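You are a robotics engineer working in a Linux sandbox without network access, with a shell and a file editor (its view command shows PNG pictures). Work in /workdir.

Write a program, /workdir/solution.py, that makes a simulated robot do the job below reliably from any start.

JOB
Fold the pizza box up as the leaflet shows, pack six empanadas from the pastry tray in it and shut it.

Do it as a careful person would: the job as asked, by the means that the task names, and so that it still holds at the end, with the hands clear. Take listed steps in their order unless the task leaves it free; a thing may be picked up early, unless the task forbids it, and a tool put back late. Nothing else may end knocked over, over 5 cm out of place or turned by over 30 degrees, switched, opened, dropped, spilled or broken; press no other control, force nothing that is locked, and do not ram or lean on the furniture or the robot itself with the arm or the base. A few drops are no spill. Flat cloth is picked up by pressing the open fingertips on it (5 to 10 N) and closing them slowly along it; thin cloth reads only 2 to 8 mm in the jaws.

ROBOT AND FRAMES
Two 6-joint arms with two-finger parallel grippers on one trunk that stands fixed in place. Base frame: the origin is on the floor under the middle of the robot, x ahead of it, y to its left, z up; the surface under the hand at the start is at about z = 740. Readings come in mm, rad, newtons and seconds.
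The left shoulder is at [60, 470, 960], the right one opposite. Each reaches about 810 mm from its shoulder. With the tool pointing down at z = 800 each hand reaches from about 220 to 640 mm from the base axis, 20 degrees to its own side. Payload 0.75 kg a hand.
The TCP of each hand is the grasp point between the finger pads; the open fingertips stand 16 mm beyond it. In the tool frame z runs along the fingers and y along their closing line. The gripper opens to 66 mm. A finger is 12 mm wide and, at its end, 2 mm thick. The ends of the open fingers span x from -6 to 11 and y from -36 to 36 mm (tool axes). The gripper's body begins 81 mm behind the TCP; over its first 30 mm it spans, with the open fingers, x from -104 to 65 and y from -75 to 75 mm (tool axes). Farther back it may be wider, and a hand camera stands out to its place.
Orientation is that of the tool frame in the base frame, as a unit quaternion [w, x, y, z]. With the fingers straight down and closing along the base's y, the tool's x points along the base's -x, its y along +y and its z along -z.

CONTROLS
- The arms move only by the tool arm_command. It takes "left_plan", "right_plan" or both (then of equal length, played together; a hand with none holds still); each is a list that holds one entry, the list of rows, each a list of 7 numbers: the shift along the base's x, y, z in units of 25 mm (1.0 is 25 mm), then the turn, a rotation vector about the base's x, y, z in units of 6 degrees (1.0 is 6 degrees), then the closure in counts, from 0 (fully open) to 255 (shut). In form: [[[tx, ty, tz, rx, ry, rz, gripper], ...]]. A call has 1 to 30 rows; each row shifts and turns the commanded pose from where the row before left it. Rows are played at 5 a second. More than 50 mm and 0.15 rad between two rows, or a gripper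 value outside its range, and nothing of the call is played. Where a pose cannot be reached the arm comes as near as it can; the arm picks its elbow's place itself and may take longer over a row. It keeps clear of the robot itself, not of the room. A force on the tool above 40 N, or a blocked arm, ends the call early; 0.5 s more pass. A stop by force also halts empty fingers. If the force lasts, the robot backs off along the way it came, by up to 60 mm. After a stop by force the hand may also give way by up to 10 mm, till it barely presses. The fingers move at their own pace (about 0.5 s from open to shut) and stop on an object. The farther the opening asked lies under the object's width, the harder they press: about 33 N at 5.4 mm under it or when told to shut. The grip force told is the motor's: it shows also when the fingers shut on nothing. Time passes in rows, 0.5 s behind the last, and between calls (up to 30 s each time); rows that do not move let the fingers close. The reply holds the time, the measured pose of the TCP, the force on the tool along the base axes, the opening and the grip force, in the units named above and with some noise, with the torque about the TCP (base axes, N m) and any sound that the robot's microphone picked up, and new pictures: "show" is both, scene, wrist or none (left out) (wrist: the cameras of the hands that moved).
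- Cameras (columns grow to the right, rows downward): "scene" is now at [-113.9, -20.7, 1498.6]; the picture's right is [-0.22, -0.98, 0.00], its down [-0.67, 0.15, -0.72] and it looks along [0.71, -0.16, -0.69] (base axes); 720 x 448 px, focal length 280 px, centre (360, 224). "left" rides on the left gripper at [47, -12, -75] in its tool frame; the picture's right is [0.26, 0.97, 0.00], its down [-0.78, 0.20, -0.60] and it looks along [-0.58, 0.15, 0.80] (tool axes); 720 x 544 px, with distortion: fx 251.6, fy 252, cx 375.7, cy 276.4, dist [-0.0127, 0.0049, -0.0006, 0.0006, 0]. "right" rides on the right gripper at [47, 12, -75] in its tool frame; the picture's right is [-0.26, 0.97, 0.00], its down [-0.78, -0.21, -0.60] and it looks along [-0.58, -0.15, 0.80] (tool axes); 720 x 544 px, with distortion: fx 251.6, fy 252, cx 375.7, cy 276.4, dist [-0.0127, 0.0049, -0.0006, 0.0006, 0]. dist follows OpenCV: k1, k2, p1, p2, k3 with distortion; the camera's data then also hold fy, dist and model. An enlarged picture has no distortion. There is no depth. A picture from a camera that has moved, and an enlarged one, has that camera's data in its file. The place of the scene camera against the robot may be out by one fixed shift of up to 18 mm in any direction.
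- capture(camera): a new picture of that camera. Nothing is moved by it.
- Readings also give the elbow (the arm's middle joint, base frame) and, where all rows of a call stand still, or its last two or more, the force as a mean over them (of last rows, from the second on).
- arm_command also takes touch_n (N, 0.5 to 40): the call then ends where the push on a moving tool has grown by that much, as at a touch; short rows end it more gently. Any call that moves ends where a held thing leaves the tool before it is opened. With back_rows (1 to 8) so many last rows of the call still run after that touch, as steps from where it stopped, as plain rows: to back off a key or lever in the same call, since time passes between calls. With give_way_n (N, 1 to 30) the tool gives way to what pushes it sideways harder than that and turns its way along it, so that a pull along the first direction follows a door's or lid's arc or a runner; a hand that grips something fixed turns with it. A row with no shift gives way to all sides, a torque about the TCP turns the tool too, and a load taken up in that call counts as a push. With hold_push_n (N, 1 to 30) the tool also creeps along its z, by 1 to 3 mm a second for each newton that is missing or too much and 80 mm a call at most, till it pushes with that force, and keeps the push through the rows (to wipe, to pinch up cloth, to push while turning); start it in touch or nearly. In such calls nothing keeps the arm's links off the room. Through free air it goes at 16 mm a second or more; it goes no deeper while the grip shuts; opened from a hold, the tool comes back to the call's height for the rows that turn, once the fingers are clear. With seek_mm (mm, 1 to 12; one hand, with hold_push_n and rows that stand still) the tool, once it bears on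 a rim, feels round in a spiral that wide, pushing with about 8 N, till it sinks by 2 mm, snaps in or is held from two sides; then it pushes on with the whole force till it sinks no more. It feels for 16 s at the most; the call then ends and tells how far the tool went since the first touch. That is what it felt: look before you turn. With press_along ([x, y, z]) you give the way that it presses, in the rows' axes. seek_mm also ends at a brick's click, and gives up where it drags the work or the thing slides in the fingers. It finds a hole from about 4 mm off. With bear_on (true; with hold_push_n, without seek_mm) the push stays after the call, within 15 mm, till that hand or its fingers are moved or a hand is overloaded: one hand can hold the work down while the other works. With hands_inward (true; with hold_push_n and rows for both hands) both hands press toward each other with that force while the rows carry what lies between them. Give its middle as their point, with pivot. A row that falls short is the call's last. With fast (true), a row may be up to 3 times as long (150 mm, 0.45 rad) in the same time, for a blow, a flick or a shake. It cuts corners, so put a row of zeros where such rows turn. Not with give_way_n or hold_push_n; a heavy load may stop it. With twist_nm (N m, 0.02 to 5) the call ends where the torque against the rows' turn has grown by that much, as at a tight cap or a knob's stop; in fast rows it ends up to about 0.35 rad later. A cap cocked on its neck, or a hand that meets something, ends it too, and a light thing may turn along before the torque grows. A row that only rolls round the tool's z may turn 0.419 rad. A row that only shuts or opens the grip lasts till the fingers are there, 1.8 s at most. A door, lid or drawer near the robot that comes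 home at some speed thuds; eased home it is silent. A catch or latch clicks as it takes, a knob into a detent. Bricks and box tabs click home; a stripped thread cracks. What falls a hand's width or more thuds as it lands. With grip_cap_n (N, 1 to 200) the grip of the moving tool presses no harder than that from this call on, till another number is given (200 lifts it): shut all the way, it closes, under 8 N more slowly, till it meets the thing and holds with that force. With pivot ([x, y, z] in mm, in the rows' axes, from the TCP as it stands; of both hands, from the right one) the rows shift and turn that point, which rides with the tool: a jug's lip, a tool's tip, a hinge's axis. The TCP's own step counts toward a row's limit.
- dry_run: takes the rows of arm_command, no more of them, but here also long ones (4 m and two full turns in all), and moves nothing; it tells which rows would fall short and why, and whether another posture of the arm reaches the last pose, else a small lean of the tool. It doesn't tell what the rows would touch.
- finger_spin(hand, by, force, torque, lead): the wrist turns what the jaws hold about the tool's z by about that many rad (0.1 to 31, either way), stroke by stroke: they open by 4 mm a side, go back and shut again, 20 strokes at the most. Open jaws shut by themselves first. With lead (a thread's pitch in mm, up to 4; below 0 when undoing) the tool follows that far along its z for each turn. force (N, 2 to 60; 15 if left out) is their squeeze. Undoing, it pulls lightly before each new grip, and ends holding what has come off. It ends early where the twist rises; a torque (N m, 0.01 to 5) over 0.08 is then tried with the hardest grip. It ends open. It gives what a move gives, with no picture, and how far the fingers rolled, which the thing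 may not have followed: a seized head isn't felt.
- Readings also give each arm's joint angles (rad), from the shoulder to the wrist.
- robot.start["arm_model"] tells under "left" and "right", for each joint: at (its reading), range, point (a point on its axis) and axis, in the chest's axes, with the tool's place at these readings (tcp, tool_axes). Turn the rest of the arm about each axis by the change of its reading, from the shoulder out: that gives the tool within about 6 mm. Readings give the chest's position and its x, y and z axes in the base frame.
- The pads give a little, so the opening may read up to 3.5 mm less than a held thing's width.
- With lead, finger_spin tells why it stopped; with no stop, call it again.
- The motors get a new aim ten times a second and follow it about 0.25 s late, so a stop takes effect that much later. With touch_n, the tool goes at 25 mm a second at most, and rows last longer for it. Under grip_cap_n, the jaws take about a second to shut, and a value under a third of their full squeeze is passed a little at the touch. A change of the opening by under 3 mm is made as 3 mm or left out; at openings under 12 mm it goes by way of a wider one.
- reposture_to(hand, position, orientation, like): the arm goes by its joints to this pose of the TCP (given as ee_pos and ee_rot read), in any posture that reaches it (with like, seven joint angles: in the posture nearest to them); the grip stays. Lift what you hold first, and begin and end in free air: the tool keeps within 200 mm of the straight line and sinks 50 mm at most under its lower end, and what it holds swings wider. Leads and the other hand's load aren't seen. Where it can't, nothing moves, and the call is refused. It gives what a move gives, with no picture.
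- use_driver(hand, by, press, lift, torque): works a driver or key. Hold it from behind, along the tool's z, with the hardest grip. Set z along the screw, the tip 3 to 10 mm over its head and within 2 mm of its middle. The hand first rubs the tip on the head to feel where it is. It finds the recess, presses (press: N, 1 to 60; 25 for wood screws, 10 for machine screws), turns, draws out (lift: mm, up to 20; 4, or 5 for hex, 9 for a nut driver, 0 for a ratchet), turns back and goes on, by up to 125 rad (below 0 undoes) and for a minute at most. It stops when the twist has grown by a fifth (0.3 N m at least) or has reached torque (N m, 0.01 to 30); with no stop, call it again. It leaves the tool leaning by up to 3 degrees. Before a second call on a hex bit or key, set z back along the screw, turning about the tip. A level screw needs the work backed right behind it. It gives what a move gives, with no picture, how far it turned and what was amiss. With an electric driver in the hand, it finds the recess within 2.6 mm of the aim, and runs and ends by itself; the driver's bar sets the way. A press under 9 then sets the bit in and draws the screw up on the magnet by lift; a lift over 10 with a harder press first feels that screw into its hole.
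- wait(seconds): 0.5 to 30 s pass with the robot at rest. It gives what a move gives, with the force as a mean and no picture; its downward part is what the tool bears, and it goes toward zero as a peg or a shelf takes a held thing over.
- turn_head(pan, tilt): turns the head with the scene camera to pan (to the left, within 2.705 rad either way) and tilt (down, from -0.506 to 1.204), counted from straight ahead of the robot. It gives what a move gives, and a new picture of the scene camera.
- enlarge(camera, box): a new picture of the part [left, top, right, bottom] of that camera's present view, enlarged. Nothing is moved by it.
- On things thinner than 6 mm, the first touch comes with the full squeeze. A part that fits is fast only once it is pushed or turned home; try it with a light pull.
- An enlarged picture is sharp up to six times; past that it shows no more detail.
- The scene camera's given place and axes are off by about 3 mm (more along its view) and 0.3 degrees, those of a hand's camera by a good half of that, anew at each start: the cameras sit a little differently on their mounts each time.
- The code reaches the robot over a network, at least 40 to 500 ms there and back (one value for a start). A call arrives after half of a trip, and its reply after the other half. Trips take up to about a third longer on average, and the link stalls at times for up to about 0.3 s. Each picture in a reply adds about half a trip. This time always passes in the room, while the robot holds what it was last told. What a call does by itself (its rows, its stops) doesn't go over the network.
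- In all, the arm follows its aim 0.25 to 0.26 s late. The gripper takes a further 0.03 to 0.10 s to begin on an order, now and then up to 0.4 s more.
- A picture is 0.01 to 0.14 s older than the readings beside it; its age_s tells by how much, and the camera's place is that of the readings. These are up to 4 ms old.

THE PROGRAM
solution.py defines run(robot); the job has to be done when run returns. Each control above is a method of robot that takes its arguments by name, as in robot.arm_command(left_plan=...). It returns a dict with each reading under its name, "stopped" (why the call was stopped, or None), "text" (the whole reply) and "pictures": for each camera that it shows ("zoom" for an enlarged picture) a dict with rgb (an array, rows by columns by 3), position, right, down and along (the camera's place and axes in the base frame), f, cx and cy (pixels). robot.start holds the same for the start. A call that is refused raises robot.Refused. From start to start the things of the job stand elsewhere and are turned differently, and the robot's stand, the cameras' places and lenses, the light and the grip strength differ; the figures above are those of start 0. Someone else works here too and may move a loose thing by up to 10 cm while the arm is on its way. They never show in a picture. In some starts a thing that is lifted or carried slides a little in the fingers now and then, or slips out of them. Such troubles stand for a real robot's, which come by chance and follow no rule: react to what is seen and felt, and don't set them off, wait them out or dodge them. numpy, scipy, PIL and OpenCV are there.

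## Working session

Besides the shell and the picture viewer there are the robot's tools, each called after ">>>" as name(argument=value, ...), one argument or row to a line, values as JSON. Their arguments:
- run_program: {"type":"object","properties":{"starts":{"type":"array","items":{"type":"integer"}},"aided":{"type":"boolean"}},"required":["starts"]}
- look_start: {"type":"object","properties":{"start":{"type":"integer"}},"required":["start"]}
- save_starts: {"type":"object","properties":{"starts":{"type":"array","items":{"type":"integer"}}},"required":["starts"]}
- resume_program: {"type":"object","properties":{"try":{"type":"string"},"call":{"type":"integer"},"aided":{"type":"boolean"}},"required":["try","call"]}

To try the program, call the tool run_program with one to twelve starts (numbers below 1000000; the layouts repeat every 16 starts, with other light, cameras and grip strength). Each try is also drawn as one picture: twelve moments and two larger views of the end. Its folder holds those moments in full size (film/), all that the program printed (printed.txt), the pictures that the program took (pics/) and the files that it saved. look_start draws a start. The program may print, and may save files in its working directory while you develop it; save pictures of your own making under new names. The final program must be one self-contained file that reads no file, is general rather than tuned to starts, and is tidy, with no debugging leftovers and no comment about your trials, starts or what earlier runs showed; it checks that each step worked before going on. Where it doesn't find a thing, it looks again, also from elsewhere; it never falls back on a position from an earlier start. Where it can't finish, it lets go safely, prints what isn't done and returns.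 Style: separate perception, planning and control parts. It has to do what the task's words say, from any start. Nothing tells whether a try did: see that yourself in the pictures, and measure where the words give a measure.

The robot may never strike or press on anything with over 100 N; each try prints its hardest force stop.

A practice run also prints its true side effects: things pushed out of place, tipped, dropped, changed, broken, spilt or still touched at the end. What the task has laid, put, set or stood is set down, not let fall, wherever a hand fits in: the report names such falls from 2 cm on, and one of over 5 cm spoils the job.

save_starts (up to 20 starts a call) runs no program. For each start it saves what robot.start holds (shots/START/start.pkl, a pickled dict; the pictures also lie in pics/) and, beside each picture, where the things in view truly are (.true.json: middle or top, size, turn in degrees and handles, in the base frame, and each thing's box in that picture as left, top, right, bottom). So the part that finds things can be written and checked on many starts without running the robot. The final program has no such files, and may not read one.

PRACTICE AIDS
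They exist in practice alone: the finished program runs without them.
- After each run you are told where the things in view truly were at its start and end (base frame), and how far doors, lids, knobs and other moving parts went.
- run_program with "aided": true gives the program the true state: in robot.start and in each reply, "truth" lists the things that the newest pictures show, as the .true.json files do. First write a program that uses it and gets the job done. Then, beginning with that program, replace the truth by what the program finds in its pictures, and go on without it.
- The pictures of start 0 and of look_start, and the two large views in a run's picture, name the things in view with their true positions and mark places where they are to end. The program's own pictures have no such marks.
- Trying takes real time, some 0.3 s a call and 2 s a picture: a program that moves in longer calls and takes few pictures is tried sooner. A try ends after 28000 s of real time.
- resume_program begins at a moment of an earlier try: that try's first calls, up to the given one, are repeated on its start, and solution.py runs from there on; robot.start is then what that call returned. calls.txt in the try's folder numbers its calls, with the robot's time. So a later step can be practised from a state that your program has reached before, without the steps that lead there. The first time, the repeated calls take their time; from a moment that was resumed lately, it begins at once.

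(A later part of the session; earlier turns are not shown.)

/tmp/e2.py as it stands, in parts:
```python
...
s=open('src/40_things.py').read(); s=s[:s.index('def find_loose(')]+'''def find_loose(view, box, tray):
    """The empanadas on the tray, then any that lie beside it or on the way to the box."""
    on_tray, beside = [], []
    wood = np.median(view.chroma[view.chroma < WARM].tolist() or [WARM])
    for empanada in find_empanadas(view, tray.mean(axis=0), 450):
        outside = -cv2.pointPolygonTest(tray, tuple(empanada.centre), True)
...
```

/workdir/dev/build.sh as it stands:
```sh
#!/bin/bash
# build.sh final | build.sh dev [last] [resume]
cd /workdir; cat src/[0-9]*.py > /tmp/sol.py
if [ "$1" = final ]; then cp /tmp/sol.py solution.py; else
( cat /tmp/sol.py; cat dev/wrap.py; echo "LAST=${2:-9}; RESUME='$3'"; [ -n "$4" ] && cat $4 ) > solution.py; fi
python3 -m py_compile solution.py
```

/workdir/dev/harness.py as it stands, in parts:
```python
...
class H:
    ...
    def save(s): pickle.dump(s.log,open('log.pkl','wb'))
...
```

```bash
cd /workdir; cat src/50_arm.py; cat dev/y1.py; cat dev/wrap.py
```

```text
# =============================================================================
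# Arm control
# =============================================================================

SIDES = {"left": -1, "right": 1}
OPEN, TIP = 66.0, 16.0
LINKS = np.array([[0, 0, 0], [0, 0, 0], [59.55, 0, 300], [0, 0, 300], [0, 0, 0], [0, 0, 199.7]])
ROLLS = (True, False, False, True, False, True)
LOWEST = np.array([-3.01, -1.77, 0.08, -3.01, 0.0, -3.01])
HIGHEST = np.array([3.01, 1.18, 3.06, 3.01, 2.15, 3.01])
FRICTION = np.radians([0.17, 0.3, 0.42, 0.16, 0.2, 0.2])     # by which the joints trail
LOADED_FRICTION = np.radians([0, 0.75, 0, 0, 0, 0])
SAG = np.radians([0, 1.15, 0.35, 0.35, 0.25, 0])
STIFFNESS = np.array([180.0, 205, 230, 70, 120, 30])          # N m / rad

Pose = namedtuple("Pose", "point axes gap wrench", defaults=(np.zeros(6),))
Shot = namedtuple("Shot", "view joints place axes")     # with the camera's place on the hand


def tip_pose(tip, axes, gap, force=(0, 0, 0), finger=0, asked=None):
    """The pose that has a fingertip (finger +1 or -1; 0: between them) push at a point."""
    lever = axes @ [0, finger * gap / 2, TIP]
    return Pose(tip - lever, axes, gap if asked is None else asked,
                np.r_[force, np.cross(lever, force) / 1000])


def shifted(pose, shift, gap=None):
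    return Pose(pose.point + shift, pose.axes, pose.gap if gap is None else gap)


def shoulder(hand):
    return np.array([60.0, -470.0 * SIDES[hand], 960.0])


def forward(hand, joints):
    """TCP, tool axes, Jacobian and the share of the arm's weight that each joint bears."""
    point, axes, places, spins = shoulder(hand), np.eye(3), [], []
    for angle, link, roll in zip(np.degrees(joints), LINKS, ROLLS):
        point = point + axes @ link
        places.append(point)
        spins.append(SIDES[hand] * axes[:, 2] if roll else axes[:, 1])
        axes = axes @ (rz(SIDES[hand] * angle) if roll else ry(angle))
    places, spins = np.array(places), np.array(spins)
    weight = np.zeros(6)
    for centre, count, mass in (((places[1] + places[2]) / 2, 2, 0.8),
                                ((places[2] + places[3]) / 2, 3, 0.6),
                                (places[3], 3, 0.4), (places[3] + 100 * axes[:, 2], 6, 0.8)):
        lever = centre - places[:count]
        weight[:count] += mass * (spins[:count, 1] * lever[:, 0] - spins[:count, 0] * lever[:, 1])
    jacobian = np.vstack([np.cross(spins, point - places).T, spins.T])
    return point, axes, jacobian, weight / [1, 700, 450, 60, 60, 30]


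def inverse(hand, point, axes):
    """The joint angles that bring the TCP to a pose with elbow up and wrist bent down, or None."""
    wrist = point - LINKS[5, 2] * axes[:, 2] - shoulder(hand)
    upper, lower, offset = norm(LINKS[2]), LINKS[3, 2], np.arctan2(LINKS[2, 0], LINKS[2, 2])
    cosine = (wrist @ wrist - upper ** 2 - lower ** 2) / (2 * upper * lower)
    if abs(cosine) > 1:
        return None
    bend, heading = np.arccos(cosine), np.arctan2(wrist[1], wrist[0])
    pitch = (np.arctan2(norm(wrist[:2]), wrist[2])
             - np.arctan2(lower * np.sin(bend), upper + lower * np.cos(bend)))
    rest = (rz(np.degrees(heading)) @ ry(np.degrees(pitch + bend))).T @ axes
    side = SIDES[hand]
    joints = np.array([side * heading, pitch - offset, bend + offset,
                       side * np.arctan2(rest[1, 2], rest[0, 2]),
                       np.arccos(np.clip(rest[2, 2], -1, 1)),
                       side * np.arctan2(rest[2, 1], -rest[2, 0])])
    return joints if (joints > LOWEST).all() and (joints < HIGHEST).all() else None


class Calibration:
    """What a hand's readings are out by, as learnt from the places that its camera saw from."""

    SPREAD = np.r_[np.radians([1, 1, 1, 3, 3, 3]),              # zero points of the joints
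                   np.radians([0.1, 0.3, 1, 0.3, 0.3, 0.1]),    # their give under the arm's weight
                   12, 12, 4,                                   # place of the shoulder
                   1.5, 1.5, 2.5]                               # place of the camera on the hand

    def __init__(self, hand):
        self.hand, self.samples = hand, []
        self.values, self.nearby = np.zeros(len(self.SPREAD)), np.zeros(3)

    @property
    def base(self):
        return self.values[12:15]

    @property
    def mount(self):
        return self.values[15:]

    def offsets(self, weight):
        return self.values[:6] + self.values[6:12] * weight

    def true(self, joints):
        point, axes, _, _ = forward(self.hand, joints + self.offsets(forward(self.hand, joints)[3]))
        return point + self.base + self.nearby, axes

    def solve(self, pose):
        """The readings at which the hand truly has a pose, or None."""
        joints = inverse(self.hand, pose.point - self.base - self.nearby, pose.axes)
        return None if joints is None else joints - self.offsets(forward(self.hand, joints)[3])

    def camera(self, shot):
        """A hand's picture, with its camera where it truly was as far as is known."""
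        point, axes = self.true(shot.joints)
        view = copy.copy(shot.view)
        view.position, view.axes = point + axes @ (self.mount + shot.place), axes @ shot.axes
        return view

    def learn(self, sightings):
        """Takes in pairs of a hand's picture and the view that it turned out to be."""
        for shot, seen in sightings:
            axes = seen.axes @ shot.axes.T
            self.samples.append((shot.joints, forward(self.hand, shot.joints)[3],
                                 seen.position - axes @ shot.place, axes))
        scale, miss = np.array([1, 1, 1, 200, 200, 200]) / 0.7, np.zeros(6)
        for width in (60, 25, 10, 6, 4):
            normal, right = np.diag(self.SPREAD ** -2), -self.values / self.SPREAD ** 2
            for joints, weight, point, axes in self.samples[:7] + self.samples[7:][-25:]:
                tcp, tool, jacobian, _ = forward(self.hand, joints + self.offsets(weight))
                miss = np.r_[point - tcp - self.base - tool @ self.mount, rotvec(axes @ tool.T)]
                slope = scale[:, None] * np.c_[jacobian, jacobian * weight, np.eye(6, 3),
                                               np.eye(6, 3) @ tool]
                trust = 1 / (1 + (norm(scale * miss) / width) ** 2)
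                normal += trust * slope.T @ slope
                right += trust * slope.T @ (scale * miss)
            self.values = self.values + np.linalg.solve(normal, right)
        self.nearby = 0.7 * np.clip(miss[:3], -3, 3) * (len(sightings) == 1)

    def shift(self, shift):
        self.values[12:15] += shift
        self.samples = [(q, weight, point + shift, axes) for q, weight, point, axes in self.samples]


class Link:
    """The robot, with its arms, its newest readings and the number of clicks that it has heard."""

    def __init__(self, robot):
        self.robot, self.readings, self.clicks = robot, robot.start, 0
        self.arms = [Arm(self, hand) for hand in SIDES]

    def call(self, name, **arguments):
        reply = getattr(self.robot, name)(**arguments)
        if "right_ee_pos" in reply:
            self.readings = reply
        self.clicks += sum(line.count("click") for line in reply["text"].splitlines()
                           if "heard" in line)
        return reply

    def wait(self, seconds):
        self.call("wait", seconds=seconds)


class Arm:
    """Moves a soft arm to true poses, allowing for its sag, its friction and the push asked for."""

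    def __init__(self, link, hand):
        self.link, self.hand, self.model = link, hand, Calibration(hand)
        self.heading = np.zeros(6)
        self.restart(OPEN)
        self.command = forward(hand, self.joints - SAG * forward(hand, self.joints)[3])[:2]

    def restart(self, gap):
        """Takes up from the measured pose, as the robot does after a stop."""
        self.command, self.joints = self.read_pose(), self.read_joints()
        self.goal = Pose(*self.model.true(self.joints), gap)
        self.bias, self.load = (np.zeros(3), np.eye(3)), np.zeros(6)

    def recover(self):
        """Takes up its push again, as a stop of either hand ends that of both."""
        self.command = self.read_pose()
        if self.goal.wrench.any():
            self.play([(self.joints, self.goal)], 1, {})

    def read(self, name):
        return np.array(self.link.readings[f"{self.hand}_{name}"], float)

    def read_pose(self):
        return self.read("ee_pos"), Rotation.from_quat(np.roll(self.read("ee_rot"), -1)).as_matrix()

    def read_joints(self):
        joints = np.delete(self.read("joint angles"), 2)
        point, _, jacobian, _ = forward(self.hand, joints)
        slope = jacobian[:3]
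        return joints + np.linalg.solve(slope.T @ slope + 1e4 * np.eye(6),
                                        slope.T @ (self.read("ee_pos") - point))

    @property
    def gap(self):
        return float(self.read("finger_gap"))

    @property
    def pose(self):
        return Pose(*self.model.true(self.read_joints()), self.gap)

    def fingertip(self, finger=0):
        point, axes, gap, _ = self.pose
        return point + axes @ [0, finger * gap / 2, TIP]

    def shoot(self):
        view = View(self.link.call("capture", camera=self.hand)["pictures"][self.hand])
        point, axes = self.read_pose()
        return Shot(view, self.read_joints(), (view.position - point) @ axes, axes.T @ view.axes)

    def view(self):
        return self.model.camera(self.shoot())

    def learn(self, sightings):
        self.model.learn(sightings)
        self.goal = Pose(*self.model.true(self.joints), *self.goal[2:])

    def solve(self, pose):
        joints = self.model.solve(pose)
        if joints is None:
            raise Blocked(f"the {self.hand} hand cannot reach {pose.point.round()}")
        return joints

    def rows(self, joints, gap, wrench):
        """Rows that take the command on to where the joints come to rest at these readings."""
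        _, _, jacobian, weight = forward(self.hand, joints)
        load = jacobian.T @ (wrench / [1000, 1000, 1000, 1, 1, 1]) / STIFFNESS
        change = joints + load - self.joints - self.load
        self.heading = np.clip(self.heading + change / np.radians(0.08), -1, 1)
        self.joints, self.load = joints, load
        lag = FRICTION + LOADED_FRICTION * abs(weight - load * STIFFNESS / 7.3)
        point, axes, _, _ = forward(self.hand, joints + lag * self.heading - SAG * weight + load)
        point, axes = point - self.bias[0], axes @ self.bias[1].T
        shift, turn = point - self.command[0], np.degrees(rotvec(axes @ self.command[1].T))
        self.command = point, axes
        count = int(max(norm(shift) / 48, norm(turn) / 8.4)) + 1
        closure = np.clip(255 * (1 - gap / OPEN), 0, 255)
        return [np.r_[shift / 25 / count, turn / 6 / count, closure].round(5).tolist()] * count

    def play(self, steps, hold, options):
        """Plays (joints, pose) steps. Gives how many were made and why it stopped, if it did."""
        rows, made = [], []
        for i, (joints, pose) in enumerate(steps):
            rows += self.rows(joints, pose.gap, pose.wrench)
            made += [i] * (len(rows) - len(made))
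            self.goal = pose
        rows += [[0.0] * 6 + rows[-1][6:]] * hold
        made += [len(steps) - 1] * hold
        for first in range(0, len(rows), 30):
            reply = self.link.call("arm_command", **options,
                                   **{f"{self.hand}_plan": [rows[first:first + 30]]})
            stop = reply["stopped"] or "".join(re.findall("out of reach.*", reply["text"]))
            if stop:
                row = re.search(r"row (\d+)", stop)
                index = made[min(first + int(row[1]) - 1 if row else first, len(made) - 1)]
                self.restart(steps[index][1].gap)
                for arm in self.link.arms if reply["stopped"] else ():
                    arm.recover()
                return index, stop
        return len(steps), None

    def line(self, poses, step, turn):
        """Steps along straight lines through the poses."""
        steps, start = [], self.goal
        for pose in poses:
            shift, spin = pose.point - start.point, rotvec(pose.axes @ start.axes.T)
            wrench = pose.wrench - start.wrench
            count = max(1, norm(shift) / step, np.degrees(norm(spin)) / turn, norm(wrench[:3]) / 8)
            for t in np.linspace(0, 1, int(np.ceil(count)) + 1)[1:]:
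                between = Pose(start.point + t * shift, rotation(t * spin) @ start.axes,
                               start.gap + t * (pose.gap - start.gap), start.wrench + t * wrench)
                steps.append((self.solve(between), between))
            start = pose
        return steps

    def attempt(self, *poses, step=25, turn=6, hold=1, **options):
        """Goes through the poses until anything stops the hand. Tells whether it came through."""
        return self.play(self.line(poses, step, turn), hold, options)[1] is None

    def follow(self, steps, hold, options):
        """Plays steps, going on where a thing has left the grip or a pose is just out of reach."""
        for _ in range(5):
            made, stop = self.play(steps, hold, options)
            if stop is None:
                return
            if "out of reach" in stop and norm(steps[made][1].point - self.goal.point) < 12:
                made += 1
            elif "held thing" not in stop:
                break
            steps = steps[made:]
            if not steps:
                return
        raise Blocked(f"the {self.hand} hand was stopped")

    def push(self, *poses, step=25, turn=6, hold=1, **options):
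        """Goes through the poses in touch with the work, whether or not it stays in the grip."""
        self.follow(self.line(poses, step, turn), hold, options)

    def move(self, *poses, **options):
        """Goes through the poses in free air, and notes what the arm then is off by."""
        self.push(*poses, **options)
        self.note_bias()

    def lower(self, pose, top, bottom):
        """Feels down in small steps, between two heights over a pose, till the hand is held up.
        Leaves it resting there without a push, and gives that height."""
        self.move(shifted(pose, (top + 8) * UP))
        self.move(shifted(pose, top * UP))
        lift = height = top
        while lift > bottom:
            step, before = min(lift - bottom, 6 if lift > 10 else 3), height
            lift -= step
            self.push(shifted(pose, lift * UP))
            height = self.pose.point[2] - pose.point[2]
            if height > lift + 2 and before - height < 0.4 * step:
                self.nudge((height - lift + 1) * UP)
                break
            self.note_bias(1 - UP)
        return height

    def note_bias(self, share=1):
        point, axes, _, _ = forward(self.hand, self.read_joints())
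        wanted_point, wanted_axes, _, _ = forward(self.hand, self.joints)
        self.nudge(share * (wanted_point - point), wanted_axes.T @ axes)

    def nudge(self, shift, turn=np.eye(3)):
        self.bias = (self.bias[0] - shift, turn @ self.bias[1])

    def travel(self, pose, hold=1):
        """Goes to a pose by the joints, through free air, and no lower than the way's ends."""
        start, end = self.joints, self.solve(pose)
        floor = min(self.goal.point[2], pose.point[2])
        count = int(max(abs(end - start) @ [18, 18, 14, 3, 5, 0], abs(end - start).sum() * 5,
                        abs(end - start).max() * 8)) + 1
        steps = []
        for t in np.linspace(0, 1, count + 1)[1:]:
            joints = start + t * (end - start)
            slope = forward(self.hand, joints)[2][:3, :3]
            lack = max(0, floor - self.model.true(joints)[0][2])
            joints[:3] += np.linalg.solve(slope.T @ slope + 900 * np.eye(3), slope[2] * lack)
            steps.append((joints, Pose(*self.model.true(joints), pose.gap)))
        self.follow(steps, hold, {})
        self.note_bias()

    def rise(self, height, gap=None):
        """Goes straight up till the TCP is at least this high over the table."""
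        lift = max(0, TABLE + height - self.goal.point[2])
        self.move(shifted(self.goal, lift * UP, gap), grip_cap_n=200)


_push=Arm.push
def push(self,*p,**k):
    f=sys._getframe(1); f=f.f_back if f.f_code.co_name=="move" else f
    if f.f_code.co_name not in WATCH: return _push(self,*p,**k)
    for q in ([[x] for x in p] if f.f_code.co_name in SPLIT else [p]):
        _push(self,*q,**k)
        b=D.job.box; a=_all(D.job); b=Box(*(D.T['pose']+[8,6,-.5])) if SPLIT else b
        print('   ',f.f_lineno,self.hand[0],b.local(self.fingertip(1)).round(),b.local(self.fingertip(-1)).round(),'F',self.read('force').round(),'g',self.gap,a)
        if PICS and f.f_code.co_name in SPLIT: D.job.camera.enlarge(np.array([self.fingertip(-1)]),70); D.job.link.call('capture',camera='right')
Arm.push=push
WATCH=('raise_front','lift_lid','fork_wing','bring_lid_over','tuck_and_press'); SPLIT=(); PICS=False


# ---------------- dev wrapper ----------------
import pickle, sys, types, builtins, traceback, time as _time, os
_m=types.ModuleType('sol'); _m.__dict__.update(globals()); sys.modules['sol']=_m
for _c in list(globals().values()):
    if isinstance(_c,type) and _c.__module__==Job.__module__ and _c is not Job: _c.__module__='sol'
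_out=open('out.txt','w')
def print(*a,**k): builtins.print(*a,**k,file=_out,flush=True)
np.set_printoptions(precision=1,suppress=True,linewidth=200)
_NAME={'left':'far','right':'near'}
def _name(n):
    n=n.replace('pizza box ','').replace('lid wing','wing').replace('lid flap','flap')
    return ' '.join(_NAME.get(w,w) for w in n.split())
_PIV={'pizza box':(0,0),'back wall':(0,-111.6),'front wall':(0,111.6),'far side':(126.5,0),'near side':(-126.5,0)}
def _truepose(T):
    a=[];b=[]
    for t in T:
        n=_name(t['name'])
        if n in _PIV: a.append(_PIV[n]); b.append(t.get('pivot',t['centre'])[:2])
    if len(a)<3: return None
    a=np.array(a,float);b=np.array(b,float);a0,b0=a.mean(0),b.mean(0);H=(a-a0).T@(b-b0); y=np.degrees(np.arctan2(H[0,1]-H[1,0],H[0,0]+H[1,1]))
    return np.r_[b0-rz(y)[:2,:2]@a0,y]
_ab=lambda n:''.join(w[0] for w in n.split())
class D: T={}; log=[]; n=0; job=None; pics=[]; E=[]; last=[]
_call=Link.call
def call(self,name,**k):
    r=_call(self,name,**k); D.n+=1
    T=r.get('truth',[]); D.T.update({_name(t['name']):t['now'] for t in T if 'now' in t}); p=_truepose(T)
    if p is not None: D.T['pose']=p
    if name=='enlarge' or r['pictures']: D.last=T
    D.log.append((name,k,{a:b for a,b in r.items() if a!='pictures'},{a:{x:y for x,y in b.items() if x!='rgb'} for a,b in r['pictures'].items()}))
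    if r.get('stopped'):
        s=r['stopped']; f=sys._getframe(); st=[]
        while f: st.append(f); f=f.f_back
        where=[f"{f.f_code.co_name}:{f.f_lineno}" for f in st if 'Job' in f.f_code.co_qualname][:1]
        print(f'   stop#{D.n}','held' if 'held thing' in s else s.split('(')[1][:62],*where)
    for l in r['text'].split('\n'):
        if 'out of reach' in l or 'heard' in l: print(f'   !!#{D.n}',l.replace('out of reach, approached as far as the arm can','OOR')[:130])
    return r
Link.call=call
_track=track; CHEAT=False
def track(box,scene,wrist,folds):
    b,seen=_track(box,scene,wrist,folds); names=list({n:0 for a in folds for n in a})
    e=(np.array([b[k] for k in PLACE])-D.T['pose']) if 'pose' in D.T else ''
    s=' '.join(f"{_ab(n)}={b[n]:.0f}/{D.T.get(n,np.nan):.0f}" for n in names)
    w=f"w{agreement(b,seen):.2f} {seen.position-wrist.position}" if wrist else ''
    D.pics.append((D.n,dict(box.state),dict(b.state),D.job.camera.error.copy(),wrist and (wrist.position,wrist.axes),dict(D.T),folds,bool(wrist)))
    bad={n:D.T[n] for n in names if n in D.T and abs(b[n]-D.T[n])>7}
    print(f"  look#{D.n} {b['x']:.0f},{b['y']:.0f},{b['yaw']:.0f} e{e} s{agreement(b,scene):.2f}",w,s,'WRONG' if bad else '')
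    return (b.changed(bad) if CHEAT else b),seen
_learn=Calibration.learn
def learn(self,S):
    _learn(self,S)
    if len(S)!=1: print('  learn',len(S),[round(float(norm(self.camera(a).position-b.position)),1) for a,b in S])
Calibration.learn=learn
def _wrapm(name,after=None):
    f=getattr(Job,name)
    def g(self,*a,**k):
        r=f(self,*a,**k); after(self,a,r); return r
    setattr(Job,name,g)
def _all(job):
    if 'truth' not in job.link.robot.start: return ''
    r=job.link.call('capture',camera='scene'); return ' '.join(f"{_ab(n)}={v:.0f}" for n,v in sorted(D.T.items()) if n!='pose' and abs(v)>.9)+f" {D.T.get('pose')}"
_insist=Job.insist
def insist(self,attempt,tries,trouble):
    def a(c):
        try: return attempt(c)
        except Blocked as e: print('  BLOCKED',e,[f'{f.name}:{f.lineno}' for f in traceback.extract_tb(e.__traceback__)][1:4]); raise
    return _insist(self,a,tries,trouble)
Job.insist=insist
_wrapm('stroke',lambda s,a,r:print(f'  stroke {a[0].panel} aim {a[1]} sq {a[2]} full {r}'))
_place=Job.place
def place(self,*a):
    n=D.n; _place(self,*a)
    if D.n>n: print(f'  placed {a[0]} in {D.n-n}')
Job.place=place
_wrapm('look_at_tray',lambda s,a,r:print('  tray',s.tray.mean(0),s.tray[:,1].min().round(),'room',s.room))
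_wrapm('calibrate',lambda s,a,r:print('  cal',a[0].hand,len(a[0].model.samples),np.degrees(a[0].model.values[:12]),a[0].model.values[12:]))
_wrapm('raise_front',lambda s,a,r:print('  raised',_all(s)))
_wrapm('push_inner_wall',lambda s,a,r:print('  pushed',_all(s)))
_wrapm('bring_lid_over',lambda s,a,r:print('  over',_all(s)))
_wrapm('tuck_and_press',lambda s,a,r:print('  tucked',_all(s)))
_wrapm('grip',lambda s,a,r:print('  grip',a[0].hand,a[0].gap,r,'lean',np.degrees(np.arcsin(a[0].goal.axes[:2,2]))))
_wrapm('look_for_empanadas',lambda s,a,r:print('  packed',len(s.packed),'strays',len(r[0]),'loose',len(r[1]),'tray',s.tray.mean(0)))
_lower=Arm.lower
def lower(self,p,a,b):
    h=_lower(self,p,a,b); print(f'  lower {h:.1f}/{self.goal.point[2]-p.point[2]:.0f} xy{self.pose.point[:2]-p.point[:2]}'); return h
Arm.lower=lower
def _emps(job):
    if 'truth' not in job.link.robot.start: return ''
    T=job.link.call('capture',camera='scene')['truth']; p=D.T['pose']; b=Box(*p)
    return [(*b.local(np.array(t['centre'])).round().astype(int).tolist(),int(wrap(t['yaw']-p[2],180)),t['tilt']) for t in T if t['name']=='empanada' and b.local(np.array(t['centre']))[1]<125],[t['centre'][:2] for t in T if 'tray' in t['name']]
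_wrapm('carry',lambda s,a,r:print('  carry',a[0].hand,a[1].centre,r,_emps(s)))
_find=find_empanadas
def find_empanadas(view,centre,half):
    E=_find(view,centre,half); T=[t for t in D.last if t['name']=='empanada']
    if half==120:
        e=[e for e in E if norm(e.centre-centre)<35]
        if e and T: t=min(T,key=lambda t:norm(t['centre'][:2]-e[0].centre)); print('  hover err',e[0].centre-t['centre'][:2],round(wrap(e[0].yaw-t['yaw'],180)),'scene err',centre-t['centre'][:2])
        else: print('  hover',len(e))
    return E
def _save(job,i):
    rob=job.link.robot; rd=job.link.readings; job.link.robot=job.link.readings=None
    pickle.dump((job.__dict__,D.T),open(f'ck{i}.pkl','wb')); job.link.robot=rob; job.link.readings=rd
def run(robot):
    job=Job(robot); first=0; D.job=job
    if RESUME:
        job.__dict__,D.T=pickle.load(open(RESUME,'rb')); job.link.robot=robot; job.link.readings=robot.start; first=int(RESUME[-5])+1; job.link.arms=[job.left,job.right]; job.__dict__.setdefault('packed',[])
    steps=job.steps(); t0=_time.time()
    try:
        for i,(name,step) in list(enumerate(steps))[first:LAST+1]:
            print('==',name); step(); job.link.wait(.5); _save(job,i); n=D.n
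            print(f'CK{i} call {n} t {job.link.readings["time_s"]:.0f} real {_time.time()-t0:.0f}',_all(job))
        print('DONE',_emps(job))
    except (Failure,robot.Refused) as e:
        print('FAILED',repr(e),[f'{f.name}:{f.lineno}' for f in traceback.extract_tb(e.__traceback__)][1:],_all(job)); job.let_go()
    except Exception: print(traceback.format_exc())
    print('END real',round(_time.time()-t0),'cpu',round(_time.process_time()))
    pickle.dump(D.log,open('log.pkl','wb')); pickle.dump(D.pics,open('looks.pkl','wb'))
_wrapm('lift_lid',lambda s,a,r:print('  lifted',a,_all(s)))
_wrapm('fork_wing',lambda s,a,r:print('  forked',a,_all(s)))
_wait=Link.wait
def wait(self,seconds):
    _wait(self,seconds)
    if seconds==8 and sys._getframe(1).f_code.co_name!='stroke': print('  holding',_all(D.job))
Link.wait=wait
```

```bash
cd /workdir; bash dev/build.sh dev 8 /workdir/runs/094_start41/ck7.pkl dev/y1.py
```

```text
(no output)
```

>>> resume_program(
  try="094_start41",
  call=997,
  aided=true,
)

```text
start 41: the program ran to its end; ended at 2326 s after 77 calls; force stops 1, the hardest at 40 N; side effects: none; picture: runs/095_start41/film.png
truly, at the start (base frame, mm): pizza box middle [373.0, -314.0, 741.0], turned 172.0 degrees; empanada middle [408.0, 30.0, 758.0], turned -97.0 degrees; pizza box inside top [373.0, -315.0, 743.0], turned 172.0 degrees; empanada middle [414.0, 146.0, 758.0], turned -91.0 degrees; empanada middle [248.0, 155.0, 758.0], turned -89.0 degrees; empanada middle [325.0, 34.0, 758.0], turned -90.0 degrees; empanada middle [331.0, 150.0, 758.0], turned -95.0 degrees; empanada middle [242.0, 39.0, 758.0], turned -96.0 degrees; pastry tray middle [328.0, 92.0, 746.0], turned -93.0 degrees; pizza box front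 wall middle [392.0, -179.0, 741.0], turned to -0.0 degrees (shut 90.0, open 0.0); pizza box wall top middle [396.0, -151.0, 741.0], turned to -0.0 degrees (shut 90.0, open 0.0); pizza box right front ear middle [243.0, -157.0, 741.0], turned to 0.0 degrees (shut 90.0, open 0.0); pizza box inner wall middle [400.0, -124.0, 741.0], turned to 0.0 degrees (shut 90.0, open 0.0); pizza box right side middle [224.0, -293.0, 741.0], turned to 0.0 degrees (shut 90.0, open 0.0); pizza box left front ear middle [542.0, -198.0, 741.0], turned to 0.0 degrees (shut 90.0, open 0.0); pizza box left side middle [523.0, -335.0, 741.0], turned to 0.0 degrees (shut 90.0, open 0.0)
truly, at the end (base frame, mm): pizza box middle [425.0, -63.0, 751.0], turned -179.0 degrees; empanada middle [467.0, -78.0, 765.0], turned 177.0 degrees; pizza box inside top [425.0, -65.0, 752.0], turned -179.0 degrees; empanada middle [360.0, -80.0, 765.0], turned 176.0 degrees; empanada middle [474.0, -32.0, 769.0], turned -1.0 degrees; empanada middle [359.0, -33.0, 769.0], turned 178.0 degrees; empanada middle [472.0, 15.0, 773.0], turned 179.0 degrees; empanada middle [366.0, 13.0, 773.0], turned 179.0 degrees; pizza box lid flap middle [429.0, -339.0, 952.0], turned to 55.7 degrees (shut 90.0, open 0.0)
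truly, parts that move: pizza box front wall turns from 90 (shut) to 0 (open) degrees: -0 at the start, -0.1 to 92.8 on the way, 89.4 at the end; pizza box wall top turns from 90 (shut) to 0 (open) degrees: -0 at the start, -0 to 107.8 on the way, 84.7 at the end; pizza box right front ear turns from 90 (shut) to 0 (open) degrees: 0 at the start, -20.7 to 140.5 on the way, 89.6 at the end; pizza box inner wall turns from 90 (shut) to 0 (open) degrees: 0 at the start, -1.4 to 108.5 on the way, 94.5 at the end; pizza box right side turns from 90 (shut) to 0 (open) degrees: 0 at the start, 0 to 143.5 on the way, 88.9 at the end; pizza box left front ear turns from 90 (shut) to 0 (open) degrees: 0 at the start, -13.1 to 143.1 on the way, 89.6 at the end; pizza box left side turns from 90 (shut) to 0 (open) degrees: 0 at the start, 0 to 140.8 on the way, 88.9 at the end; pizza box lid turns from 90 (shut) to 0 (open) degrees: 0 at the start, -0.1 to 66.2 on the way, 38.7 at the end
```

```bash
cd /workdir; cut -c1-250 runs/095_start41/out.txt | sed 's/ fbe=[0-9]* / /; s/ ffe=[0-9]*//; s/ fs=[0-9]*//; s/ iw=[0-9]*//; s/ nbe=[0-9]*//; s/ nfe=[0-9]*//; s/ ns=[0-9]*//; s/ wt=[0-9]*//'
```

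```text
== shutting the lid
    1948 r [   1. -405.   84.] [   1. -405.   84.] F [ 1. -1.  2.] g 0.0 bw=6 fw=97 f=48 fw=90 l=12 nw=93 [ 413.3 -221.8   -1.8]
    1948 r [  -0. -349.   28.] [  -0. -349.   28.] F [ 2. -2.  2.] g 0.0 bw=6 fw=97 f=48 fw=90 l=12 nw=93 [ 413.3 -221.8   -1.8]
    1949 r [  -1. -173.   15.] [  -1. -173.   15.] F [-4. -1.  3.] g 0.0 bw=19 fw=97 f=48 fw=90 l=60 nw=93 [ 413.3 -219.7   -1.8]
    1950 r [  -2. -114.   44.] [  -2. -114.   44.] F [  3. -13.  -5.] g 0.0 bw=54 fw=97 f=48 fw=90 l=60 nw=93 [ 417.3 -215.3   -2.3]
    1951 l [  8. 121.  33.] [  8. 121.  33.] F [ 1. 17. -5.] g 0.0 bw=54 fw=97 f=48 fw=90 l=60 nw=93 [ 417.3 -217.3   -1.8]
    1952 r [  -3. -113.   45.] [  -3. -113.   45.] F [  1. -18.  -5.] g 0.0 bw=53 fw=97 f=48 fw=90 l=60 nw=93 [ 416.  -217.3   -2.1]
    1954 l [  8. 123.  32.] [  8. 123.  32.] F [-2. 11.  5.] g 0.0 bw=51 fw=97 f=48 fw=90 l=60 nw=93 [ 416.  -215.    -2.6]
    1955 r [ 17. -92.  80.] [ 17. -92.  80.] F [ -8. -33.   6.] g 0.0 bw=65 fw=97 f=48 fw=90 l=36 nw=93 [ 432.7 -205.    -0.3]
  over bw=65 fw=97 f=48 fw=90 l=36 nw=93 [ 432.7 -205.    -0.3]
   stop#26 left hand): the arm was blocked; the commanded pose is now the tuck_and_press:1962
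  look#39 406,-104,-5 e[-4.7  6.  -2.4] s0.36  bw=15/42 l=38/30 WRONG
  look#40 406,-105,-4 e[-4.8  4.5 -1.8] s0.48  bw=19/42 l=32/30 WRONG
    1948 r [  -0. -333.  192.] [  -0. -333.  192.] F [ 0. -0.  2.] g 0.0 bw=42 fw=97 f=55 fw=89 l=30 nw=93 [ 410.9 -109.7   -2.5]
    1948 r [   0. -279.  136.] [   0. -279.  136.] F [ 2. -1.  2.] g 0.0 bw=42 fw=97 f=55 fw=89 l=30 nw=93 [ 410.9 -109.7   -2.5]
    1949 r [  -1. -171.   14.] [  -1. -171.   14.] F [-3. -1.  1.] g 0.0 bw=38 fw=97 f=55 fw=89 l=42 nw=93 [ 411.  -109.7   -2.6]
    1950 r [  -1. -113.   43.] [  -1. -113.   43.] F [ -5. -12.   2.] g 0.0 bw=56 fw=97 f=55 fw=90 l=42 nw=93 [ 413.  -100.7   -4.1]
    1951 l [  3. 120.  34.] [  3. 120.  34.] F [ 3. 15. -7.] g 0.0 bw=55 fw=97 f=55 fw=90 l=42 nw=93 [ 411.3 -103.3   -3.9]
    1952 r [  -1. -113.   43.] [  -1. -113.   43.] F [ -4. -17.  -3.] g 0.0 bw=55 fw=97 f=55 fw=90 l=42 nw=93 [ 411.  -103.7   -3.6]
    1954 l [  2. 121.  32.] [  2. 121.  32.] F [2. 7. 3.] g 0.0 bw=54 fw=97 f=55 fw=90 l=42 nw=93 [ 409.  -101.7   -4.1]
   stop#61 right hand): the force on the tool passed its limit at 40 N  bring_lid_over:1955
  look#74 427,-47,-5 e[ 1.3 15.7 -6.1] s0.22  bw=87/57 l=92/39 WRONG
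  look#75 423,-70,-3 e[-2.5 -7.3 -3.9] s0.36  bw=29/57 l=27/39 WRONG
  look#76 423,-57,-3 e[-1.8  6.4 -3.6] s0.42  bw=14/57 l=42/39 WRONG
FAILED Failure('the box cannot be made out') ['shut:1994', 'insist:2077', 'insist:1555', 'a:2075', 'attempt:1992', 'look_at_lid:1983', 'look:1476'] bw=57 fw=97 f=56 fw=89 l=39 nw=93 [425.2 -63.1   1
END real 416 cpu 33
```

View /workdir/runs/095_start41/film.png

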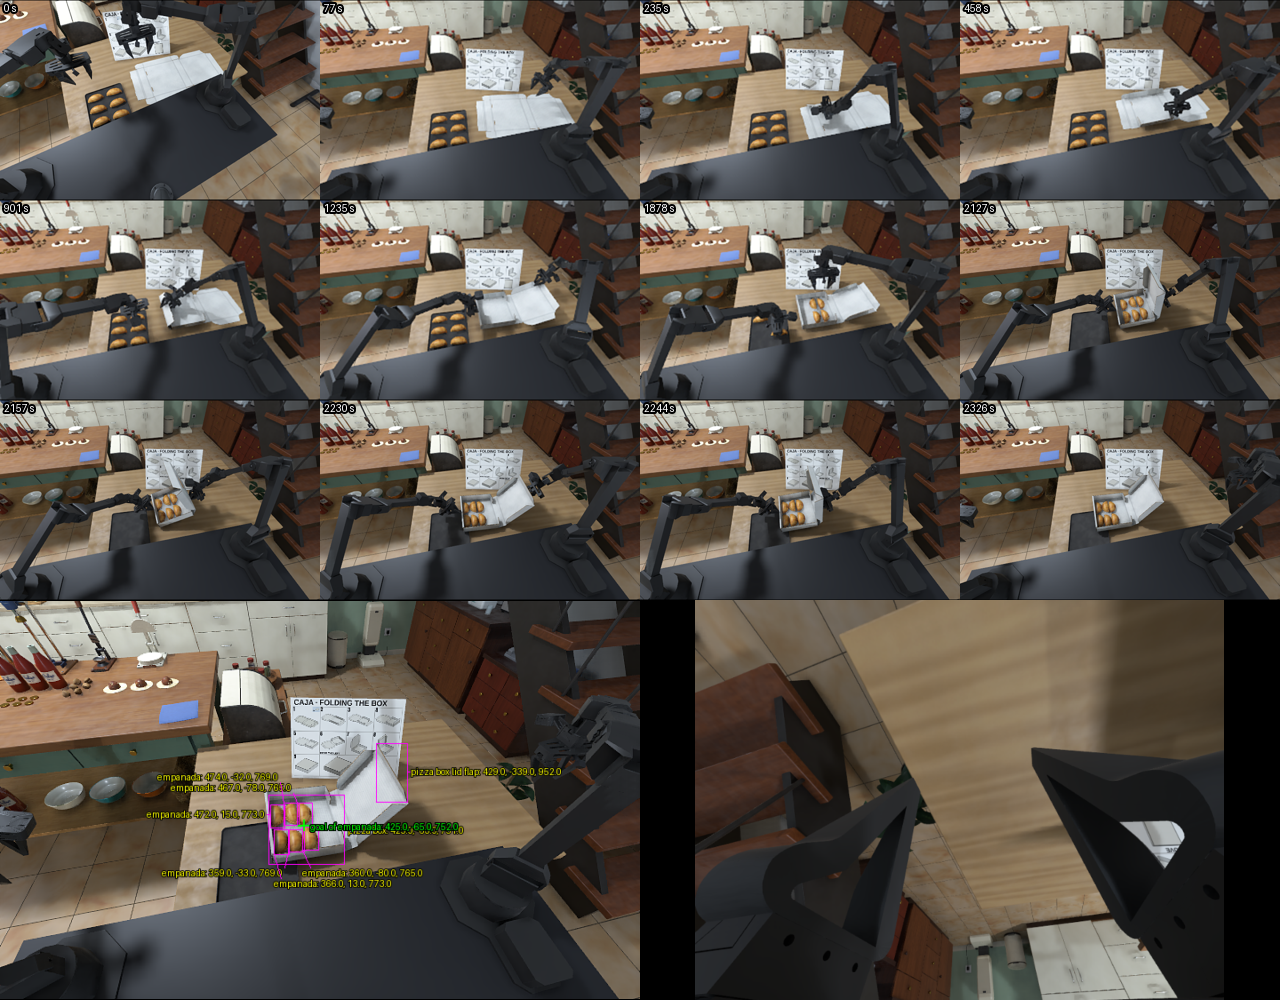

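```bash
cd /workdir; ls runs/095_start41/film runs/095_start41/pics | head -60; cat src/20_box.py
```

```text
runs/095_start41/film:
00_0s.png
01_77s.png
02_235s.png
03_458s.png
04_901s.png
05_1235s.png
06_1878s.png
07_2127s.png
08_2157s.png
09_2230s.png
10_2244s.png
11_2326s.png

runs/095_start41/pics:
1074_scene.json
1074_scene.png
1076_scene.json
1076_scene.png
1079_scene.json
1079_scene.png
1081_scene.json
1081_scene.png
1083_scene.json
1083_scene.png
1085_scene.json
1085_scene.png
1088_scene.json
1088_scene.png
1090_scene.json
1090_scene.png
1091_scene.json
1091_scene.png
1105_zoom.json
1105_zoom.png
1106_zoom.json
1106_zoom.png
1113_scene.json
1113_scene.png
1115_scene.json
1115_scene.png
1117_scene.json
1117_scene.png
1119_scene.json
1119_scene.png
1121_scene.json
1121_scene.png
1123_scene.json
1123_scene.png
1126_scene.json
1126_scene.png
1140_zoom.json
1140_zoom.png
1141_zoom.json
1141_zoom.png
1142_zoom.json
1142_zoom.png
1143_scene.json
1143_scene.png
# =============================================================================
# Box model
#
# Box frame: origin under the middle of the base, +Y toward the front wall,
# +X toward the far side. Panels are given as they lie in the flat blank.
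# =============================================================================

CARD = 3.0
SIDE_X, EAR_Y, WALL_Y, WING_X = 126.5, 108.2, 111.6, 122.0
WALL, TOP, INNER, LID, SIDE, WING, FLAP = 49.3, 6.6, 47.0, 213.1, 49.5, 40.3, 41.2
TOP_Y = WALL_Y + WALL
INNER_Y = TOP_Y + TOP
FLAP_Y = -(WALL_Y + WALL + LID)


class Panel:
    """A stiff piece of card, hinged to its parent, with points along its outline."""

    def __init__(self, parent, hinge, out, outline, creases, holes=()):
        self.parent = parent
        self.hinge = np.array([*hinge, CARD / 2])
        self.out = np.array([*out, 0.0])
        self.axis = np.cross(self.out, UP)
        self.outline = np.array(outline, float)
        self.length = float(((self.outline - hinge) @ out).max())
        points, normals, cut = [], [], []
        for k, ring in enumerate(np.array(ring, float) for ring in (outline, *holes)):
            sense = np.sign(cv2.contourArea(ring.astype(np.float32), True)) * (-1 if k else 1)
            for i, (a, b) in enumerate(zip(ring, np.roll(ring, -1, axis=0))):
                size = norm(b - a)
                for t in np.linspace(2.5, size - 2.5, int(size / 6) + 1) if size > 9 else []:
                    points.append(a + t * (b - a) / size)
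                    normals.append(sense * np.array([b[1] - a[1], a[0] - b[0]]) / size)
                    cut.append(k > 0 or i not in creases)
        self.points, self.normals = np.reshape(points, (-1, 2)), np.reshape(normals, (-1, 2))
        self.cut = np.array(cut, bool)
        hull = cv2.convexHull(self.outline.astype(np.float32))[:, 0].astype(float)
        sides = np.roll(hull, -1, axis=0) - hull
        self.bounds = np.c_[sides[:, 1], -sides[:, 0]] / norm(sides, axis=1)[:, None]
        self.limits = np.sum(self.bounds * hull, axis=1)


def make_panels():
    def mirrored(half):
        return half + [(-x, y) for x, y in reversed(half)]

    slots = [[(s * 52, 102.7), (s * 88, 102.7), (s * 88, 106.5), (s * 52, 106.5)] for s in (1, -1)]
    panels = {"base": Panel(None, (0, 0), (1, 0),
                            mirrored([(SIDE_X, -WALL_Y), (SIDE_X, WALL_Y)]), range(4), slots)}
    for name, s in (("far", 1), ("near", -1)):
        panels[name + " side"] = Panel(
            "base", (s * SIDE_X, 0), (s, 0),
            [(s * SIDE_X, -EAR_Y), (s * 176, -EAR_Y), (s * 176, EAR_Y), (s * SIDE_X, EAR_Y)],
            (0, 2, 3))
        for end, e, tip, shoulder in (("front", 1, 167.9, 147.7), ("back", -1, 163.2, 144.4)):
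            outline = [(130.5, EAR_Y), (130.5, tip), (164.2, tip), (174.1, shoulder), (174.1, EAR_Y)]
            panels[f"{name} {end} ear"] = Panel(name + " side", (s * SIDE_X, e * EAR_Y), (0, e),
                                                [(s * x, e * y) for x, y in outline], (4,))
    panels["front wall"] = Panel("base", (0, WALL_Y), (0, 1),
                                 mirrored([(128.7, WALL_Y), (128.7, TOP_Y)]), (1, 3))
    panels["wall top"] = Panel("front wall", (0, TOP_Y), (0, 1),
                               mirrored([(124.4, TOP_Y), (124.4, INNER_Y)]), (1, 3))
    panels["inner wall"] = Panel(
        "wall top", (0, INNER_Y), (0, 1),
        mirrored([(124.4, INNER_Y), (121.7, 214.3), (88, 214.3), (86, 217.4), (57, 217.4),
                  (55, 214.5)]), (11,))
    panels["back wall"] = Panel("base", (0, -WALL_Y), (0, -1),
                                mirrored([(127.6, -WALL_Y), (127.6, -TOP_Y)]), (1, 3))
    panels["lid"] = Panel("back wall", (0, -TOP_Y), (0, -1),
                          mirrored([(WING_X, -TOP_Y), (WING_X, FLAP_Y)]), range(4))
    for name, s in (("far", 1), ("near", -1)):
        outline = [(WING_X, -166.4), (132, -173), (147, -185.5), (162.3, -210), (162.3, -353),
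                   (WING_X, -367.9)]
        panels[name + " wing"] = Panel("lid", (s * WING_X, 0), (s, 0),
                                       [(s * x, y) for x, y in outline], (5,))
    panels["flap"] = Panel("lid", (0, FLAP_Y), (0, -1),
                           mirrored([(116.5, FLAP_Y), (105, FLAP_Y - FLAP)]), (3,))
    return panels


PANELS = make_panels()


class Box:
    """Where the box stands (x, y, yaw) and how far each of its creases is folded."""

    def __init__(self, x, y, yaw):
        self.state = {"x": x, "y": y, "yaw": yaw, **dict.fromkeys(PANELS, 0.0)}

    def __getitem__(self, name):
        return self.state[name]

    def changed(self, values):
        box = copy.copy(self)
        box.state = {**self.state, **values}
        return box

    @property
    def origin(self):
        return np.array([self["x"], self["y"], TABLE])

    @property
    def axes(self):
        return rz(self["yaw"])

    def at(self, x, y, z):
        return self.origin + self.axes @ [x, y, z]

    def local(self, point):
        return (point - self.origin) @ self.axes

    def frames(self):
        """For each panel, the turn and shift that take it from the flat blank to its place."""
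        frames = {None: (self.axes, self.origin)}
        for name, panel in PANELS.items():
            turn, shift = frames[panel.parent]
            fold = rotation(panel.axis * np.radians(self[name]))
            frames[name] = (turn @ fold, shift + turn @ (panel.hinge - fold @ panel.hinge))
        return [frames[name] for name in PANELS]

    def frame(self, panel):
        return self.frames()[list(PANELS).index(panel)]

    def encloses(self, panel):
        """Whether a panel is hidden in the folded front wall or under the shut lid."""
        if "front ear" in panel:
            return self["inner wall"] > 70
        return self["back wall"] + self["lid"] > 174 and panel.endswith(("ear", "wing", "flap"))

    def outlines(self):
        return [np.c_[panel.outline, np.full(len(panel.outline), CARD / 2)] @ turn.T + shift
                for panel, (turn, shift) in zip(PANELS.values(), self.frames())]
```

```bash
cd /workdir; python3 - <<'E'
from PIL import Image
fs=['1079','1081','1085','1090']
ims=[Image.open(f'runs/095_start41/pics/{f}_scene.png').crop((290,110,530,300)).resize((720,570),Image.LANCZOS) for f in fs]
S=Image.new('RGB',(1440,1140))
for i,m in enumerate(ims): S.paste(m,((i%2)*720,(i//2)*570))
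S.save('dev/v/s.png')
E
```

```text
Traceback (most recent call last):
  File "<stdin>", line 6, in <module>
FileNotFoundError: [Errno 2] No such file or directory: 'dev/v/s.png'
```

View /workdir/dev/v/s.png

```text
The path /workdir/dev/v/s.png does not exist. Please provide a valid path.
```

```bash
cd /workdir; ls -d v; cat > dev/crop.py <<'E'
import sys
from PIL import Image
run=sys.argv[1]; box=tuple(int(v) for v in sys.argv[2].split(',')); fs=sys.argv[3:]
w=600; h=int(w*(box[3]-box[1])/(box[2]-box[0]))
ims=[Image.open(f'/workdir/runs/{run}/'+(f'pics/{f}_scene.png' if f.isdigit() else f)).crop(box).resize((w,h),Image.LANCZOS) for f in fs]
S=Image.new('RGB',(2*w,h*((len(ims)+1)//2)))
for i,m in enumerate(ims): S.paste(m,((i%2)*w,(i//2)*h))
S.save('/workdir/v/s.png')
E
python3 dev/crop.py 095_start41 290,110,530,300 1079 1081 1085 1090
```

```text
v
```

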